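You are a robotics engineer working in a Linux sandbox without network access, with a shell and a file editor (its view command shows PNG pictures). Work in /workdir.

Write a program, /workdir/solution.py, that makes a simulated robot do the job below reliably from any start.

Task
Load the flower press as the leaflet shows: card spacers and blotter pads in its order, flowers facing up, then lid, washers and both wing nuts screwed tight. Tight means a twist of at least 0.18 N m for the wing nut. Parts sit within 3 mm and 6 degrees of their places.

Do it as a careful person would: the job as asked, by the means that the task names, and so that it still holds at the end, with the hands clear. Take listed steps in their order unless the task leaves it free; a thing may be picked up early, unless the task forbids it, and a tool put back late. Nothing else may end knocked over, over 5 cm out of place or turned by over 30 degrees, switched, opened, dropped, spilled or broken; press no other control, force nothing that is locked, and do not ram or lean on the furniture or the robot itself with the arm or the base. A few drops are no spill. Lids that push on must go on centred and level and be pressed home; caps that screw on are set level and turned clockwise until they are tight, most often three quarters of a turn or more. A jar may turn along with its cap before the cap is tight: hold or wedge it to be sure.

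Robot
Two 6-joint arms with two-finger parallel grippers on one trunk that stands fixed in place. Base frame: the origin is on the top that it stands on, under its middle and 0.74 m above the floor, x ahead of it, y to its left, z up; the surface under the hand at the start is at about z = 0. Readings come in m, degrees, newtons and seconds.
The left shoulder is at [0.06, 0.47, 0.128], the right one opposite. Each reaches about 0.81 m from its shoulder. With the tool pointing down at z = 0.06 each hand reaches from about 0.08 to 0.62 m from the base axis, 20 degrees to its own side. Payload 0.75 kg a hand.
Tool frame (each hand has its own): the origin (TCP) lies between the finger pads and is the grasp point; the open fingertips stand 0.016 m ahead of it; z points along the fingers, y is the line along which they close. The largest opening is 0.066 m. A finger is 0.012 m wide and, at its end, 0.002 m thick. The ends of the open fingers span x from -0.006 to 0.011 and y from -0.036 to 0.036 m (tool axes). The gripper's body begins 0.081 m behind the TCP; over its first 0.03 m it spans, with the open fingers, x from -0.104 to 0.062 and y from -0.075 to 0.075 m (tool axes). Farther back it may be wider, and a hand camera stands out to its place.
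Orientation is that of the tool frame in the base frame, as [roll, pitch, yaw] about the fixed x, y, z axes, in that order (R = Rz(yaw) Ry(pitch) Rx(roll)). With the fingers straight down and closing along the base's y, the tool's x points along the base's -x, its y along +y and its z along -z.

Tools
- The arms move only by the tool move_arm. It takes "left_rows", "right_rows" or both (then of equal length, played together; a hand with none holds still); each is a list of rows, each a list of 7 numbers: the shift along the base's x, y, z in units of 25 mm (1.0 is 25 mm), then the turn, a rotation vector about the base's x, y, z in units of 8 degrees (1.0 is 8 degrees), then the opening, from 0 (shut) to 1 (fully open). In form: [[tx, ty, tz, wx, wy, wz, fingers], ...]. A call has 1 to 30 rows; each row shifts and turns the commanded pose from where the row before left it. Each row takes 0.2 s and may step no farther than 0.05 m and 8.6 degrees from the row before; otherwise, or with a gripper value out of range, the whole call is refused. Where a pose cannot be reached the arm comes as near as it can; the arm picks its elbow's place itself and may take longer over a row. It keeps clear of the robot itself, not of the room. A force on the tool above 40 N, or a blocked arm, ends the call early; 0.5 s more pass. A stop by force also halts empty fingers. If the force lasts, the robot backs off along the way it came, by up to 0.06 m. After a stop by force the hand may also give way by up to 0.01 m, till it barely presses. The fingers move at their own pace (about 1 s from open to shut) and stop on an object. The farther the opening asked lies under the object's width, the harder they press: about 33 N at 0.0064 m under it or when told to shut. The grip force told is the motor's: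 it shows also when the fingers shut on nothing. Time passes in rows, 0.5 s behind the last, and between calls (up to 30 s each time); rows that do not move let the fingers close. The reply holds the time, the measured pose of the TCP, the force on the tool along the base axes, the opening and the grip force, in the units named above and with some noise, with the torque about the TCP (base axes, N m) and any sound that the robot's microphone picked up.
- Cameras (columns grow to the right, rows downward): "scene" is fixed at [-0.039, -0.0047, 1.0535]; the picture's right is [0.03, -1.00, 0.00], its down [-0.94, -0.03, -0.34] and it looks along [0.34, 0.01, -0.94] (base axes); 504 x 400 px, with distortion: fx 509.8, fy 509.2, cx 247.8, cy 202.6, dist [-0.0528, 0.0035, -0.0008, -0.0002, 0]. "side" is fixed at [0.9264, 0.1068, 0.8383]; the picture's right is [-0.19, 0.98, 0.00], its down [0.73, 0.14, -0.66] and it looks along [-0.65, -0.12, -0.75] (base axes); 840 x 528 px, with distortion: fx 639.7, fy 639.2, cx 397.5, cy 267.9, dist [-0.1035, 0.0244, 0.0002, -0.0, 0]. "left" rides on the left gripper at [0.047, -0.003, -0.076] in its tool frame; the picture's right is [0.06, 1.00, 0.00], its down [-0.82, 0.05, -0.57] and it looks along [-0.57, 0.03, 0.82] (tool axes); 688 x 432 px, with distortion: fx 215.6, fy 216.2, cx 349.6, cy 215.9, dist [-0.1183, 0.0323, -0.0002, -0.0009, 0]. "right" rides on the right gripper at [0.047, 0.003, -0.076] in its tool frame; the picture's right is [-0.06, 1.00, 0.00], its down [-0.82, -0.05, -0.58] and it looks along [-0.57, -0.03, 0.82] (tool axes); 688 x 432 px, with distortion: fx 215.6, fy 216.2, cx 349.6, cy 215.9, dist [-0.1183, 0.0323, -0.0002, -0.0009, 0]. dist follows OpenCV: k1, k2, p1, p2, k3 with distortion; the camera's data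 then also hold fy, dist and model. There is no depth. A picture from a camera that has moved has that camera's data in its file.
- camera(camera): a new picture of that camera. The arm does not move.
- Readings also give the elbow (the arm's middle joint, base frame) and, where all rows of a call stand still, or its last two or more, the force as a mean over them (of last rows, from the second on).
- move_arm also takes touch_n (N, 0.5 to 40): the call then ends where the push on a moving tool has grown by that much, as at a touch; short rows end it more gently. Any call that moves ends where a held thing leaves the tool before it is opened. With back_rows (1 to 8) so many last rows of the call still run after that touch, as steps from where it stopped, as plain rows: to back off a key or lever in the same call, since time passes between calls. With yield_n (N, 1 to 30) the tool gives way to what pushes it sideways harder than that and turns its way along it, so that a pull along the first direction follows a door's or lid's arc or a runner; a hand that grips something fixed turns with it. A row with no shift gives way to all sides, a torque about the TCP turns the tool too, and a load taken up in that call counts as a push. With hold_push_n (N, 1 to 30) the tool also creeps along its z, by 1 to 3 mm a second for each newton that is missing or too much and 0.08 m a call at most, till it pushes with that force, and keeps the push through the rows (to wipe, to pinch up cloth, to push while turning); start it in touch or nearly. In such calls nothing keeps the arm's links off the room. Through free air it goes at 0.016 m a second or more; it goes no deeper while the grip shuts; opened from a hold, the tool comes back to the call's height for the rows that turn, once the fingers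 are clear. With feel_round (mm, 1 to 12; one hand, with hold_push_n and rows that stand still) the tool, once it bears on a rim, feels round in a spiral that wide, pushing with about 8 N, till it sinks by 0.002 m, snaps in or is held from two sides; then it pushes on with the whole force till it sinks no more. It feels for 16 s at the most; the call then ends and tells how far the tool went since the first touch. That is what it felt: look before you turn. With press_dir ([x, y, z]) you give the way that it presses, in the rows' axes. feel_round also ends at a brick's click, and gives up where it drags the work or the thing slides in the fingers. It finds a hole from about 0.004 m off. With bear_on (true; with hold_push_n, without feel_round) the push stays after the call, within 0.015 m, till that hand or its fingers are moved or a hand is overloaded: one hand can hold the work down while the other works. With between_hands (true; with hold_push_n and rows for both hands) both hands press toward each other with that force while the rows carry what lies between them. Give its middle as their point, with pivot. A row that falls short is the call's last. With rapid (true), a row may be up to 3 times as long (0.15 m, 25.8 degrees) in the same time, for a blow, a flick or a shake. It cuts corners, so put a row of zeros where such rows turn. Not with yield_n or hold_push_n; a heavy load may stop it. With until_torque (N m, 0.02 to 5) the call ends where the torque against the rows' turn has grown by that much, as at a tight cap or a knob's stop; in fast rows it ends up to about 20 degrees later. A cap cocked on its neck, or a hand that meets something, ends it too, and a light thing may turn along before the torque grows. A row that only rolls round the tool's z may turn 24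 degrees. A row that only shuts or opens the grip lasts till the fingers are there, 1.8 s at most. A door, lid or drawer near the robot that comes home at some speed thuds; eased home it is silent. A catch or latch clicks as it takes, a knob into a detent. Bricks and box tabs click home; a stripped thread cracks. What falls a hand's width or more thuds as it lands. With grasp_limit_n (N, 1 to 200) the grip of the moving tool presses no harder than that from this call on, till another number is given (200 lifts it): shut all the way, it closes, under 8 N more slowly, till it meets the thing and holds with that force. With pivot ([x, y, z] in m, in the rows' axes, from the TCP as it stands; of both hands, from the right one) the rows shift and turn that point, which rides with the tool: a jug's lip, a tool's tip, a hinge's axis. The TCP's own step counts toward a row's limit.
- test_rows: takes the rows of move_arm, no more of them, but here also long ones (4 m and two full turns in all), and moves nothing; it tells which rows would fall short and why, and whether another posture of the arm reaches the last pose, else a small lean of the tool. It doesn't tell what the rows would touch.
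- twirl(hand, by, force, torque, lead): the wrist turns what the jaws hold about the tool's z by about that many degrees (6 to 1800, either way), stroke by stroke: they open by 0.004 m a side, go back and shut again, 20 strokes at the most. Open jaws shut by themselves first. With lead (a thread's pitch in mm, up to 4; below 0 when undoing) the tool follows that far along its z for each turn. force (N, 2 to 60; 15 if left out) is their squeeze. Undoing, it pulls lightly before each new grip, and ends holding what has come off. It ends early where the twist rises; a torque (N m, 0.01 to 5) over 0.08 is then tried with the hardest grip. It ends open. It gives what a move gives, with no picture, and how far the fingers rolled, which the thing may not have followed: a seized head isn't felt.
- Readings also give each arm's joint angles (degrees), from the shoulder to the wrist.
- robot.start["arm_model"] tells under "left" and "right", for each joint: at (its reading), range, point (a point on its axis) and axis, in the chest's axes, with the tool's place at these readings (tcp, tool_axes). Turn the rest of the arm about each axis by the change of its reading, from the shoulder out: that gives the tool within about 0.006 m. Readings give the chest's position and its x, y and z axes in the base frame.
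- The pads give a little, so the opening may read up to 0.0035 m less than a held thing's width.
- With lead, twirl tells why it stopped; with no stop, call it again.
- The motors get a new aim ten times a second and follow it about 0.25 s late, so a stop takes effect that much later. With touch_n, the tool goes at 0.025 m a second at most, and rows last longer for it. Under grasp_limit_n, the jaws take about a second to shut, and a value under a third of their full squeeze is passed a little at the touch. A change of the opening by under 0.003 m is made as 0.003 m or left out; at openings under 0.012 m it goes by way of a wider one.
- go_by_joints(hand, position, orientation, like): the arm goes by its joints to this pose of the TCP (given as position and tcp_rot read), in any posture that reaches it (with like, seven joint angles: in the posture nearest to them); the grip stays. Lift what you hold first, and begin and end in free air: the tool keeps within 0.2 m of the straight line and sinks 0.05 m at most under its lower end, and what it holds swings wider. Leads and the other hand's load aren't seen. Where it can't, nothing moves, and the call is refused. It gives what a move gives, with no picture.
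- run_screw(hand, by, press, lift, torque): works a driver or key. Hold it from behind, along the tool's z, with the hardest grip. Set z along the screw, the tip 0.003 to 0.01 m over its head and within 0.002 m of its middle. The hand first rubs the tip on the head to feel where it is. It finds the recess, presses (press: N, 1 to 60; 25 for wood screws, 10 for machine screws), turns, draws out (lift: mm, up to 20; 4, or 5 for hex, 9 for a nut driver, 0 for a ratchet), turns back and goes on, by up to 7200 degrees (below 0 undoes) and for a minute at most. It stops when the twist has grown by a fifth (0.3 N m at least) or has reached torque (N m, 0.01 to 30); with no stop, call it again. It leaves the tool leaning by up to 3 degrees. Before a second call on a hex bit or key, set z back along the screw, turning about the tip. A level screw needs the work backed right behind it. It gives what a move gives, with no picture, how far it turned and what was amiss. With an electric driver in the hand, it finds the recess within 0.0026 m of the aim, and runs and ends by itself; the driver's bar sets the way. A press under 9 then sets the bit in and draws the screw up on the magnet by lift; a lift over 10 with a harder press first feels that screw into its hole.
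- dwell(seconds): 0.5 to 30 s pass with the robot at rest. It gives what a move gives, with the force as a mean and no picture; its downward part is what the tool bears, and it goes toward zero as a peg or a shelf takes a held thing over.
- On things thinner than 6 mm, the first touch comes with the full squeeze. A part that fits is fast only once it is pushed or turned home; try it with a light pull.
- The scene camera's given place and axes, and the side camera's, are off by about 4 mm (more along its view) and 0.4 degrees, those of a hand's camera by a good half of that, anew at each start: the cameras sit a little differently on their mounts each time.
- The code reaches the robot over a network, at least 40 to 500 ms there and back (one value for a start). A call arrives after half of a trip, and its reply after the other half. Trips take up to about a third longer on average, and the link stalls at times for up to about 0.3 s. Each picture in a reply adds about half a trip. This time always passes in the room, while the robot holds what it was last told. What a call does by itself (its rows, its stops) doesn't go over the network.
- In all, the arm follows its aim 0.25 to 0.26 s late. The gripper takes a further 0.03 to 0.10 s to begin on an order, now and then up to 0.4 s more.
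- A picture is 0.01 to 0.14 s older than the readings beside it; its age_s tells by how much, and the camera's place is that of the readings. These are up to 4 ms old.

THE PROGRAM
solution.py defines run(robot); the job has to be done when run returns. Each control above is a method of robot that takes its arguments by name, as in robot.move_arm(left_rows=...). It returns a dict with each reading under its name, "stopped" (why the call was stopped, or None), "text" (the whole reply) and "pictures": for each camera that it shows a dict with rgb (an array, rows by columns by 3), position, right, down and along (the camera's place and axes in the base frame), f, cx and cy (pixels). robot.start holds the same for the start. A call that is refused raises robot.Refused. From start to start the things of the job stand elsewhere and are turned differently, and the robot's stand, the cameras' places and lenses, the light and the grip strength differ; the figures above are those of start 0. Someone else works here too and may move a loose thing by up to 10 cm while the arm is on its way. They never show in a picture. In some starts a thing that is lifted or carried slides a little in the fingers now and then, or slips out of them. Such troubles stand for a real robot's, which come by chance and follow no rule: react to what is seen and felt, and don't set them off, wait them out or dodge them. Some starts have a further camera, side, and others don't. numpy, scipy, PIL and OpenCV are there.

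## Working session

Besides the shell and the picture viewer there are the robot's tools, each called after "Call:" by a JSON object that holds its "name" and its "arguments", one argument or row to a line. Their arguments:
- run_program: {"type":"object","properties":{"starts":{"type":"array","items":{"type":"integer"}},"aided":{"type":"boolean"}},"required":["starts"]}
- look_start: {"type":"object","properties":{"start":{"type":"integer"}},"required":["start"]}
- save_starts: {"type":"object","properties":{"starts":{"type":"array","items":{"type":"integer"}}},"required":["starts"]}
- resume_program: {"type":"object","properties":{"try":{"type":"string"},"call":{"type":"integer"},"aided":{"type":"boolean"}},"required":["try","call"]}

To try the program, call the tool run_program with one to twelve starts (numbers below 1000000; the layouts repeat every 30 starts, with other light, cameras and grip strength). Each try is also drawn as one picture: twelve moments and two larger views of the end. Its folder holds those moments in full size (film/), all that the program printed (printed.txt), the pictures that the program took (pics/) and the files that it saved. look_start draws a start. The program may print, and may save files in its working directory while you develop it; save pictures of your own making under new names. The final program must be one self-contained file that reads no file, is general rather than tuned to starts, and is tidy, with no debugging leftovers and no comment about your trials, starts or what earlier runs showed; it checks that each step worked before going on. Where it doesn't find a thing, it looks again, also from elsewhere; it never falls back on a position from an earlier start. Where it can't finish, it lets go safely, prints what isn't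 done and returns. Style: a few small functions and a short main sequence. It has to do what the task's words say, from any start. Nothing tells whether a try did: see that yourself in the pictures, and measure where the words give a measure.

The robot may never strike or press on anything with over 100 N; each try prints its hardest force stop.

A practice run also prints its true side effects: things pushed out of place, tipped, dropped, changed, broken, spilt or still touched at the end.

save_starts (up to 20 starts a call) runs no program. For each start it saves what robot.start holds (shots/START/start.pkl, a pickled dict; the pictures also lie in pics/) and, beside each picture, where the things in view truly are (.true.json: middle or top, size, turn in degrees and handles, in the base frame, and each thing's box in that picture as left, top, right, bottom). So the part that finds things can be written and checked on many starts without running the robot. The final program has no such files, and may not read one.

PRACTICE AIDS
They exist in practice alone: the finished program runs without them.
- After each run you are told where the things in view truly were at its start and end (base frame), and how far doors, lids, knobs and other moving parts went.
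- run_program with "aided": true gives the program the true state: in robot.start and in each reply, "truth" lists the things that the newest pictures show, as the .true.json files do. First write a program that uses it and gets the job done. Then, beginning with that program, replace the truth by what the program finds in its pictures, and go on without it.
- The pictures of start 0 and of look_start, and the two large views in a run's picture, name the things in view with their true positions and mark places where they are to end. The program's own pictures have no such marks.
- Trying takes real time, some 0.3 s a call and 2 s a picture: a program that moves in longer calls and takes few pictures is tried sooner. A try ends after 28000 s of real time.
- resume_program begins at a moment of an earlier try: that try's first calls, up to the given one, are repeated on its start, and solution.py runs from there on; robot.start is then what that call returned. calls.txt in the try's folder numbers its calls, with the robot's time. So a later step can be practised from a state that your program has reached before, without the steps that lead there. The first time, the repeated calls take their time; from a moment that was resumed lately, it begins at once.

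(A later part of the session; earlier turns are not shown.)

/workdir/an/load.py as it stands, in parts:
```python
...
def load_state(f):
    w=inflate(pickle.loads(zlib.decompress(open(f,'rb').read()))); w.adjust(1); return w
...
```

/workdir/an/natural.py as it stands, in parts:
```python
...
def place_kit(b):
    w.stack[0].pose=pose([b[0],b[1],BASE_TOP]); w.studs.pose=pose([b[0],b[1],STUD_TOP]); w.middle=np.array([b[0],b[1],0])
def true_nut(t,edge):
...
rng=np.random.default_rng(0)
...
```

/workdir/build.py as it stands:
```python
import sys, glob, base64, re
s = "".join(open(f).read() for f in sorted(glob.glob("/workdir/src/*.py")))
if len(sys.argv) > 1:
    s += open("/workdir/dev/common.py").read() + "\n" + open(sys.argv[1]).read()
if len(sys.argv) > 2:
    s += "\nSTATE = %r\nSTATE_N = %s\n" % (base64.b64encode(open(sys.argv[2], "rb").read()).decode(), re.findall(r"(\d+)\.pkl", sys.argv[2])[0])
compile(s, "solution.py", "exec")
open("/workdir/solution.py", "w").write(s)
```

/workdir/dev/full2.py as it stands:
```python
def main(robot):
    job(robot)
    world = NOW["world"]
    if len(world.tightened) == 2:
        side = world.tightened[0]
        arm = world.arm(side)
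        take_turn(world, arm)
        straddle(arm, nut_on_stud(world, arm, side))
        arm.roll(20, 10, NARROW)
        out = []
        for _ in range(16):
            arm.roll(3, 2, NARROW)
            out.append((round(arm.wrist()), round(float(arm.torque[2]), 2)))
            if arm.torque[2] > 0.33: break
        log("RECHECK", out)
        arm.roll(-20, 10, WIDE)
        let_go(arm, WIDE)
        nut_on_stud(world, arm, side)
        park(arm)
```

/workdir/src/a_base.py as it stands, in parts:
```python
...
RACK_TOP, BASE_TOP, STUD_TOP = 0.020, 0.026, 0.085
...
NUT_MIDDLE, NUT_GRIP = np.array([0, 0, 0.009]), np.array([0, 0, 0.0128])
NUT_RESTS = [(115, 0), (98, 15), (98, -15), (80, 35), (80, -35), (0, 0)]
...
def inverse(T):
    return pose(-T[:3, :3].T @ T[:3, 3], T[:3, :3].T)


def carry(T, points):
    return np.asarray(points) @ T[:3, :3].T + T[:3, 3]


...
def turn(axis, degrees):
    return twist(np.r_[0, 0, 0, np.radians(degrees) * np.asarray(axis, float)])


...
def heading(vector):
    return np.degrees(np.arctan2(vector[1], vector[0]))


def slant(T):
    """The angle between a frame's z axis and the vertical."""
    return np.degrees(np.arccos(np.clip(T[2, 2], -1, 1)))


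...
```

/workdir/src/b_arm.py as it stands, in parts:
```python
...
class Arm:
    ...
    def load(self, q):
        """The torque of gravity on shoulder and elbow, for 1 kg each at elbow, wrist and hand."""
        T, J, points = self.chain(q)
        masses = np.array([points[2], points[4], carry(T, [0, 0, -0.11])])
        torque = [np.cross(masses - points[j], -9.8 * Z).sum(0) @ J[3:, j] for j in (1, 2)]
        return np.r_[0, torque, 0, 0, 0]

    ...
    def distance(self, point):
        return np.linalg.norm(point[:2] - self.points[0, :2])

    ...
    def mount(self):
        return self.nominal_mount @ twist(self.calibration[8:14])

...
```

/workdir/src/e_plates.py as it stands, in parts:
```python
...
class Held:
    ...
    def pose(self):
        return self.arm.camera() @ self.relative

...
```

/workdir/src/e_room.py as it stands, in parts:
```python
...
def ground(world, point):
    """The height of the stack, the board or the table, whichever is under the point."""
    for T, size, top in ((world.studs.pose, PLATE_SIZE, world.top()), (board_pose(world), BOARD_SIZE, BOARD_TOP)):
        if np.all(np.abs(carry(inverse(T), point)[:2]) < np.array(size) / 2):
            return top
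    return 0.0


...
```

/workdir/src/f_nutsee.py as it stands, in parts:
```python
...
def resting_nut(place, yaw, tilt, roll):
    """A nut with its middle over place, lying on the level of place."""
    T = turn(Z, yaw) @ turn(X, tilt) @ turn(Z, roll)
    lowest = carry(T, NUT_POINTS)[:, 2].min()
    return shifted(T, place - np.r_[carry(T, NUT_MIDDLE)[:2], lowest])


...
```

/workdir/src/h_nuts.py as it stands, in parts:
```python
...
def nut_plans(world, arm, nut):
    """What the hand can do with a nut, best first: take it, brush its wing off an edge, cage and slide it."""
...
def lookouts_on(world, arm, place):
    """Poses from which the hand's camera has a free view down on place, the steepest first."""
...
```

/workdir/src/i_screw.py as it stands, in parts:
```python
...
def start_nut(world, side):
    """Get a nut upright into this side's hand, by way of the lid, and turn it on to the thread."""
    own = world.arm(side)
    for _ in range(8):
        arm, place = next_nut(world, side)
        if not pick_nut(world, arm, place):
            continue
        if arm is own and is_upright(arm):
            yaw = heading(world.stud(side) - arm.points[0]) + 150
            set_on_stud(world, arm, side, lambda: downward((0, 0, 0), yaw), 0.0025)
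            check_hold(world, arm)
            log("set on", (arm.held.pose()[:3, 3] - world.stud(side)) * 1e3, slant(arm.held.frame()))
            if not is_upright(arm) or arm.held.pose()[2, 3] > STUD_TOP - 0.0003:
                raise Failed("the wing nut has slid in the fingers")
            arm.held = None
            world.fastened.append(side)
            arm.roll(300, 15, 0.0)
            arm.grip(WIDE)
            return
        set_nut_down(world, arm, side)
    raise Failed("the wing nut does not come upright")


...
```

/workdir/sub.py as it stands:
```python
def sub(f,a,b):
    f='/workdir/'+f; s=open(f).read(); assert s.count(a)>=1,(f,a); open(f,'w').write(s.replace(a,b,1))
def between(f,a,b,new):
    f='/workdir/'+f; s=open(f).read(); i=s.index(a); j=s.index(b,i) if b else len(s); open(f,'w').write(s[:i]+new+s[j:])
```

```bash
cd /workdir; python3 - <<'E'
from sub import *
sub('src/i_screw.py',' or arm.held.pose()[2, 3] > STUD_TOP - 0.0003:',':')
E
python3 build.py dev/full2.py
cat > /tmp/a.py <<'E'
exec(open('/workdir/an/load.py').read())
for r in sorted(glob.glob('runs/02[16]*/state_nut_order*')):
    w=load_state(r); print(r.split('/')[1][9:],[round(np.degrees(a.calibration[0]),1).item() for a in w.arms],end='; ')
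E
python3 /tmp/a.py
cat > an/complete.py <<'E'
import sys; L=list(map(int,sys.argv[1:])); sys.argv=sys.argv[:1]
exec(open('/workdir/an/natural.py').read())
w.mishaps=[]
def chain(arm,N):
    out=''
    for k in range(4):
        p=carry(N,NUT_MIDDLE)
        lo=list(lookouts_on(w,arm,p))
        if not lo: return out+'NOLOOK'
        eyes=[(T@arm.mount())[:3,3] for T in lo]
        if max(np.linalg.norm(e-eyes[0]) for e in eyes)<.06: out+='(1eye)'
        try: T,o,sl=next(nut_plans(w,arm,N))
        except Failed: return out+'X'
        if not sl: return out+('ok' if abs(T[:3,1]@N[:3,0])>.97 and 180-slant(T)<21 else 'rough')
        M=sl[-1]@inverse(T)@N; p=carry(M,NUT_MIDDLE); p[2]=ground(w,p); out+='b>' if len(sl)==1 else 'c>'
        N=resting_nut(p,heading(M[:3,2])+90,*NUT_RESTS[rng.integers(3)])
    return out+'LOOP'
for n in L:
    things=json.load(open(f'/workdir/shots/{n}/pics/000_scene.true.json'))
    things=things if isinstance(things,list) else things.get('things',things)
    b=[t for t in things if t['name']=='press base'][0]['centre']; place_kit(b)
    for t in [t for t in things if t['name']=='wing nut']:
        N,roll=true_nut(t,b[0]-.105); out=[]
        if n==7 and t['tilt']==85: N=pose(t['centre'])@turn(Y,-48)@pose(-np.array(t['centre']))@N
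        for off in (-3.5,0,3.5):
            res=[]
            for arm in sorted(w.arms,key=lambda a:a.distance(N[:3,3])):
                arm.calibration[0]=np.radians(off)
                if arm.distance(N[:3,3])<.57 and not any(r.endswith('ok') for r in res): res.append(arm.name[0]+':'+chain(arm,N))
            out.append(','.join(res))
        if any(not o.endswith(':ok') for o in out): print(n,t['centre'][:2],t['yaw'],t['tilt'],' | '.join(out),flush=True)
E
(python3 an/complete.py $(seq 0 2 29) > /tmp/c0.txt 2>&1 & python3 an/complete.py $(seq 1 2 29) > /tmp/c1.txt 2>&1; wait); sort -n /tmp/c0.txt /tmp/c1.txt
```

```text
10 [2.1, -1.2]; 11 [-0.1, -0.5]; 14 [2.1, -1.5]; 17 [-1.0, -0.6]; 21 [-0.2, 0.2]; 27 [-1.4, 0.0]; 3 [-0.8, -0.0]; 4 [-0.3, 0.7]; 5 [-0.9, -1.0]; 6 [-0.1, 0.6]; 9 [0.3, -0.3]; 210 [0.7, 0.0]; 212 [0.4, -0.7]; 216 [-0.1, 0.6]; 217 [-0.5, 0.6]; 222 [-0.5, -0.7]; 226 [0.5, 1.0]; 230 [0.1, 0.6]; 232 [-0.1, 0.1]; 234 [1.8, -2.3]; 235 [0.2, 0.5]; 8 [0.8, -0.2]; 0 [0.205, 0.136] 159.0 98 l:c>rough | l:c>rough | l:c>rough
1 [0.196, -0.129] -163.0 98 r:rough | r:rough | r:rough
2 [0.206, -0.405] -121.0 98 r:rough | r:rough | r:rough
3 [0.204, 0.055] 87.0 98 l:rough,r:rough | l:rough,r:rough | l:rough,r:rough
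4 [0.201, -0.011] 42.0 98 r:c>ok | r:rough,l:rough | r:rough,l:rough
5 [0.213, -0.213] 14.0 82 r:b>rough | r:b>rough | r:b>rough
7 [0.205, -0.21] -76.0 98 r:rough | r:rough | r:rough
7 [0.21, 0.293] -5.0 85 l:c>ok | l:c>ok | l:c>ok
8 [0.202, -0.327] -63.0 98 r:rough | r:rough | r:rough
9 [0.208, -0.121] 145.0 91 r:c>ok | r:c>ok | r:c>ok
10 [0.2, -0.4] 130.0 98 r:rough | r:rough | r:rough
11 [0.176, 0.067] 157.0 98 l:rough,r:rough | l:rough,r:c>rough | l:rough,r:rough
11 [0.184, -0.053] 176.0 98 r:rough,l:c>rough | r:rough,l:rough | r:rough,l:rough
12 [0.204, -0.047] -78.0 98 r:rough,l:rough | r:rough,l:rough | r:rough,l:rough
12 [0.209, 0.082] 78.0 98 l:rough | l:rough | l:rough
14 [0.278, 0.164] 77.0 115 l:c>ok | l:c>ok | l:c>ok
15 [0.172, 0.105] 138.0 98 l:rough | l:rough | l:rough
15 [0.219, -0.136] 33.0 74 r:b>c>rough | r:b>c>rough | r:b>c>rough
16 [0.152, 0.1] 2.0 98 l:X | l:c>ok | l:c>ok
17 [0.133, -0.228] -138.0 98 r:rough | r:rough | r:rough
17 [0.147, 0.051] -172.0 98 l:X,r:X | l:c>rough,r:X | l:c>rough,r:c>rough
18 [0.189, -0.194] -96.0 98 r:rough | r:rough | r:rough
18 [0.19, -0.016] 52.0 98 r:rough,l:rough | r:rough,l:rough | r:rough,l:rough
19 [0.175, -0.277] -128.0 98 r:rough | r:rough | r:rough
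19 [0.186, 0.021] 1.0 98 l:c>ok | l:rough,r:rough | l:rough,r:rough
20 [0.207, 0.298] 144.0 115 l:c>rough | l:c>rough | l:c>rough
21 [0.218, 0.053] 153.0 78 l:b>rough,r:X | l:b>rough,r:b>c>rough | l:b>rough,r:b>rough
22 [0.198, 0.061] 178.0 98 l:c>rough,r:rough | l:c>rough,r:c>c>rough | l:c>rough,r:c>rough
22 [0.207, -0.244] -177.0 98 r:c>rough | r:c>rough | r:c>ok
23 [0.186, 0.18] 38.0 98 l:rough | l:rough | l:rough
23 [0.187, 0.008] 102.0 98 l:rough,r:rough | l:rough,r:rough | l:rough,r:rough
24 [0.17, -0.358] 136.0 98 r:c>rough | r:c>rough | r:c>ok
25 [0.161, -0.059] 140.0 84 r:X,l:X | r:b>c>ok | r:b>ok
25 [0.219, 0.071] 155.0 115 l:X,r:X | l:c>ok | l:c>rough,r:c>rough
26 [0.207, -0.308] 1.0 115 r:c>rough | r:c>rough | r:c>rough
27 [0.15, 0.293] 130.0 98 l:c>rough | l:c>ok | l:c>rough
27 [0.152, -0.26] 108.0 98 r:rough | r:rough | r:rough
28 [0.161, 0.064] -120.0 98 l:rough,r:rough | l:rough,r:rough | l:rough,r:rough
28 [0.173, 0.005] -110.0 98 l:rough,r:rough | l:rough,r:rough | l:rough,r:rough
```

```bash
cd /workdir && ls && wc -l src/*.py && cat build.py && cat dev/full2.py && ls runs | tail -30
```

```text
an
build.py
crop.py
dev
exp_fr.py
m.png
mm.py
mont.py
pics
runs
shots
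solution.py
src
src_bak_ctx4
src_bak_ctx6
src_bak_ctx7
start0
sub.py
t.py
tab.py
v
  154 src/a_base.py
  241 src/b_arm.py
  327 src/c_see.py
  229 src/d_world.py
  225 src/e_plates.py
   57 src/e_room.py
  149 src/f_nutsee.py
   86 src/g_washers.py
  295 src/h_nuts.py
  122 src/i_screw.py
   68 src/z_main.py
 1953 total
import sys, glob, base64, re
s = "".join(open(f).read() for f in sorted(glob.glob("/workdir/src/*.py")))
if len(sys.argv) > 1:
    s += open("/workdir/dev/common.py").read() + "\n" + open(sys.argv[1]).read()
if len(sys.argv) > 2:
    s += "\nSTATE = %r\nSTATE_N = %s\n" % (base64.b64encode(open(sys.argv[2], "rb").read()).decode(), re.findall(r"(\d+)\.pkl", sys.argv[2])[0])
compile(s, "solution.py", "exec")
open("/workdir/solution.py", "w").write(s)
def main(robot):
    job(robot)
    world = NOW["world"]
    if len(world.tightened) == 2:
        side = world.tightened[0]
        arm = world.arm(side)
        take_turn(world, arm)
        straddle(arm, nut_on_stud(world, arm, side))
        arm.roll(20, 10, NARROW)
        out = []
        for _ in range(16):
            arm.roll(3, 2, NARROW)
            out.append((round(arm.wrist()), round(float(arm.torque[2]), 2)))
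            if arm.torque[2] > 0.33: break
        log("RECHECK", out)
        arm.roll(-20, 10, WIDE)
        let_go(arm, WIDE)
        nut_on_stud(world, arm, side)
        park(arm)
021_start17
021_start21
021_start27
021_start3
021_start4
021_start5
021_start6
021_start8
021_start9
025_start15
025_start2
025_start21
025_start25
025_start26
025_start4
025_start6
025_start7
026_start210
026_start212
026_start216
026_start217
026_start222
026_start225
026_start226
026_start230
026_start232
026_start234
026_start235
026_start8
027_start235
```

```bash
cd /workdir && python3 build.py dev/full.py && cat dev/common.py && cat dev/full.py
```

```text
# ---- development only
import pickle, time, base64, zlib, traceback
np.set_printoptions(precision=2, suppress=True, linewidth=200)
NOW = {"log": [], "t": 0.0, "truth": {}, "n": 0}
def log(*a):
    NOW.setdefault("log", []).append(" ".join(map(str, ["[%d %.0f]" % (NOW["n"], NOW["t"]), *[("%.4g" % x if isinstance(x, float) else x) for x in a]])))
class Spy:
    def __init__(self, robot):
        self.robot, self.start, self.Refused, self.calls = robot, robot.start, robot.Refused, []
        NOW["truth"] = robot.start.get("truth")
    def __getattr__(self, name):
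        def call(**k):
            r = getattr(self.robot, name)(**k)
            NOW["n"] += 1
            NOW["t"] = r.get("time", NOW["t"])
            if r.get("truth"): NOW["truth"] = r["truth"]
            if r["stopped"]: log("STOP", name, r["stopped"])
            for key in r:
                if "sound" in key or "heard" in key: log("SOUND", r[key])
            NOW["reply"] = r
            self.calls.append((name, k, {a: b for a, b in r.items() if a != "pictures"}))
            return r
        return call
def truth(name):
    return [t for t in NOW["truth"] or [] if t["name"] == name]
def compare(world):
    out = []
    for p in world.present:
        c = carry(p.pose, [0, 0, -p.thickness / 2])
        ts = [t for t in NOW["all"] if t["name"] != "flower press board"]
        t = min(ts, key=lambda t: np.linalg.norm(np.array(t["centre"][:2]) - c[:2]))
        out.append("%s%s" % (p.kind[:2], np.round((c - t["centre"]) * 1e3, 1)[:2]))
    log(len(out), " ".join(out))
def checkpoint(world, name):
    robots = world.robot
    world.robot = None
    for a in world.arms: a.robot = None
    classes = lambda o: o
    try:
        open("state_%s_%d.pkl" % (name, NOW["n"]), "wb").write(zlib.compress(pickle.dumps(flatten(world))))
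    finally:
        world.robot = robots
        for a in world.arms: a.robot = robots
def flatten(o, memo=None):
    memo = {} if memo is None else memo
    if type(o).__module__ not in ("builtins", "numpy") and hasattr(o, "__dict__") and not isinstance(o, np.ndarray):
        if id(o) not in memo:
            memo[id(o)] = d = {"__c": type(o).__name__}
            d.update({k: flatten(v, memo) for k, v in o.__dict__.items() if k not in ("found", "residuals", "covariance")})
        return memo[id(o)]
    if isinstance(o, (list, tuple)): return type(o)(flatten(x, memo) for x in o)
    return o
def inflate(o, memo=None):
    memo = {} if memo is None else memo
    if isinstance(o, dict) and "__c" in o:
        if id(o) not in memo:
            c = globals()[o["__c"]]
            memo[id(o)] = x = c.__new__(c)
            x.__dict__.update({k: inflate(v, memo) for k, v in o.items() if k != "__c"})
        return memo[id(o)]
    if isinstance(o, (list, tuple)): return type(o)(inflate(x, memo) for x in o)
    return o
def restore(robot):
    world = inflate(pickle.loads(zlib.decompress(base64.b64decode(STATE))))
    world.robot = robot
    for a in world.arms: a.robot = robot
    world.adjust(1)
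    for a in world.arms: a.__dict__.setdefault("grey", None)
    world.__dict__.setdefault("mishaps", []); world.aim = None
    world.__dict__.setdefault("tightened", []); world.__dict__.setdefault("nuts", []); world.__dict__.setdefault("fastened", [])
    NOW["n"] = STATE_N
    return world
_look = World.look
def look(self, arm, search=False, **k):
    t = time.process_time()
    view = _look(self, arm, search, **k)
    NOW.setdefault("views", []).append((NOW["n"], arm.name, view.q, view.pose, view.board))
    if VERBOSE: log("look", arm.name, " ".join("%s:%.2f/%.0f" % (p.kind[:2], s.matched, s.misfit) for p, s in view.seen.items()), "%.1fs" % (time.process_time() - t))
    return view
World.look = look
VERBOSE = False
_persist = persist
def persist(world, step, *a):
    if step.__name__ != "stack_plate" or a[0] in ("yellow", "lid") or len(world.stack) == 1: checkpoint(world, step.__name__ + "_".join(map(str, a)))
    log("STEP", step.__name__, a)
    NOW["world"] = world
    if world.stack and NOW["truth"]:
        b = truth("press base")
        if b: log("studs-base", (world.studs.pose[:2, 3] - b[0]["centre"][:2]) * 1e3, len(world.present), "cal", max(np.abs(x.calibration / Arm.SIGMA).max() for x in world.arms))
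    return _persist(world, step, *a)
job = run
def run(robot):
    robot = Spy(robot)
    NOW["all"] = NOW["truth"]
    try:
        main(robot)
    except Exception:
        log(traceback.format_exc()); print(traceback.format_exc().splitlines()[-1])
    open("log.txt", "w").write("\n".join(NOW["log"]) + "\n")
    pickle.dump((robot.calls, NOW.get("views"), {k: v for k, v in robot.start.items() if k != "pictures"}), open("calls.pkl", "wb"))
def nutz():
    return [(x["centre"], x["yaw"], x["tilt"]) for x in truth("wing nut")]
def main(robot):
    job(robot)
```

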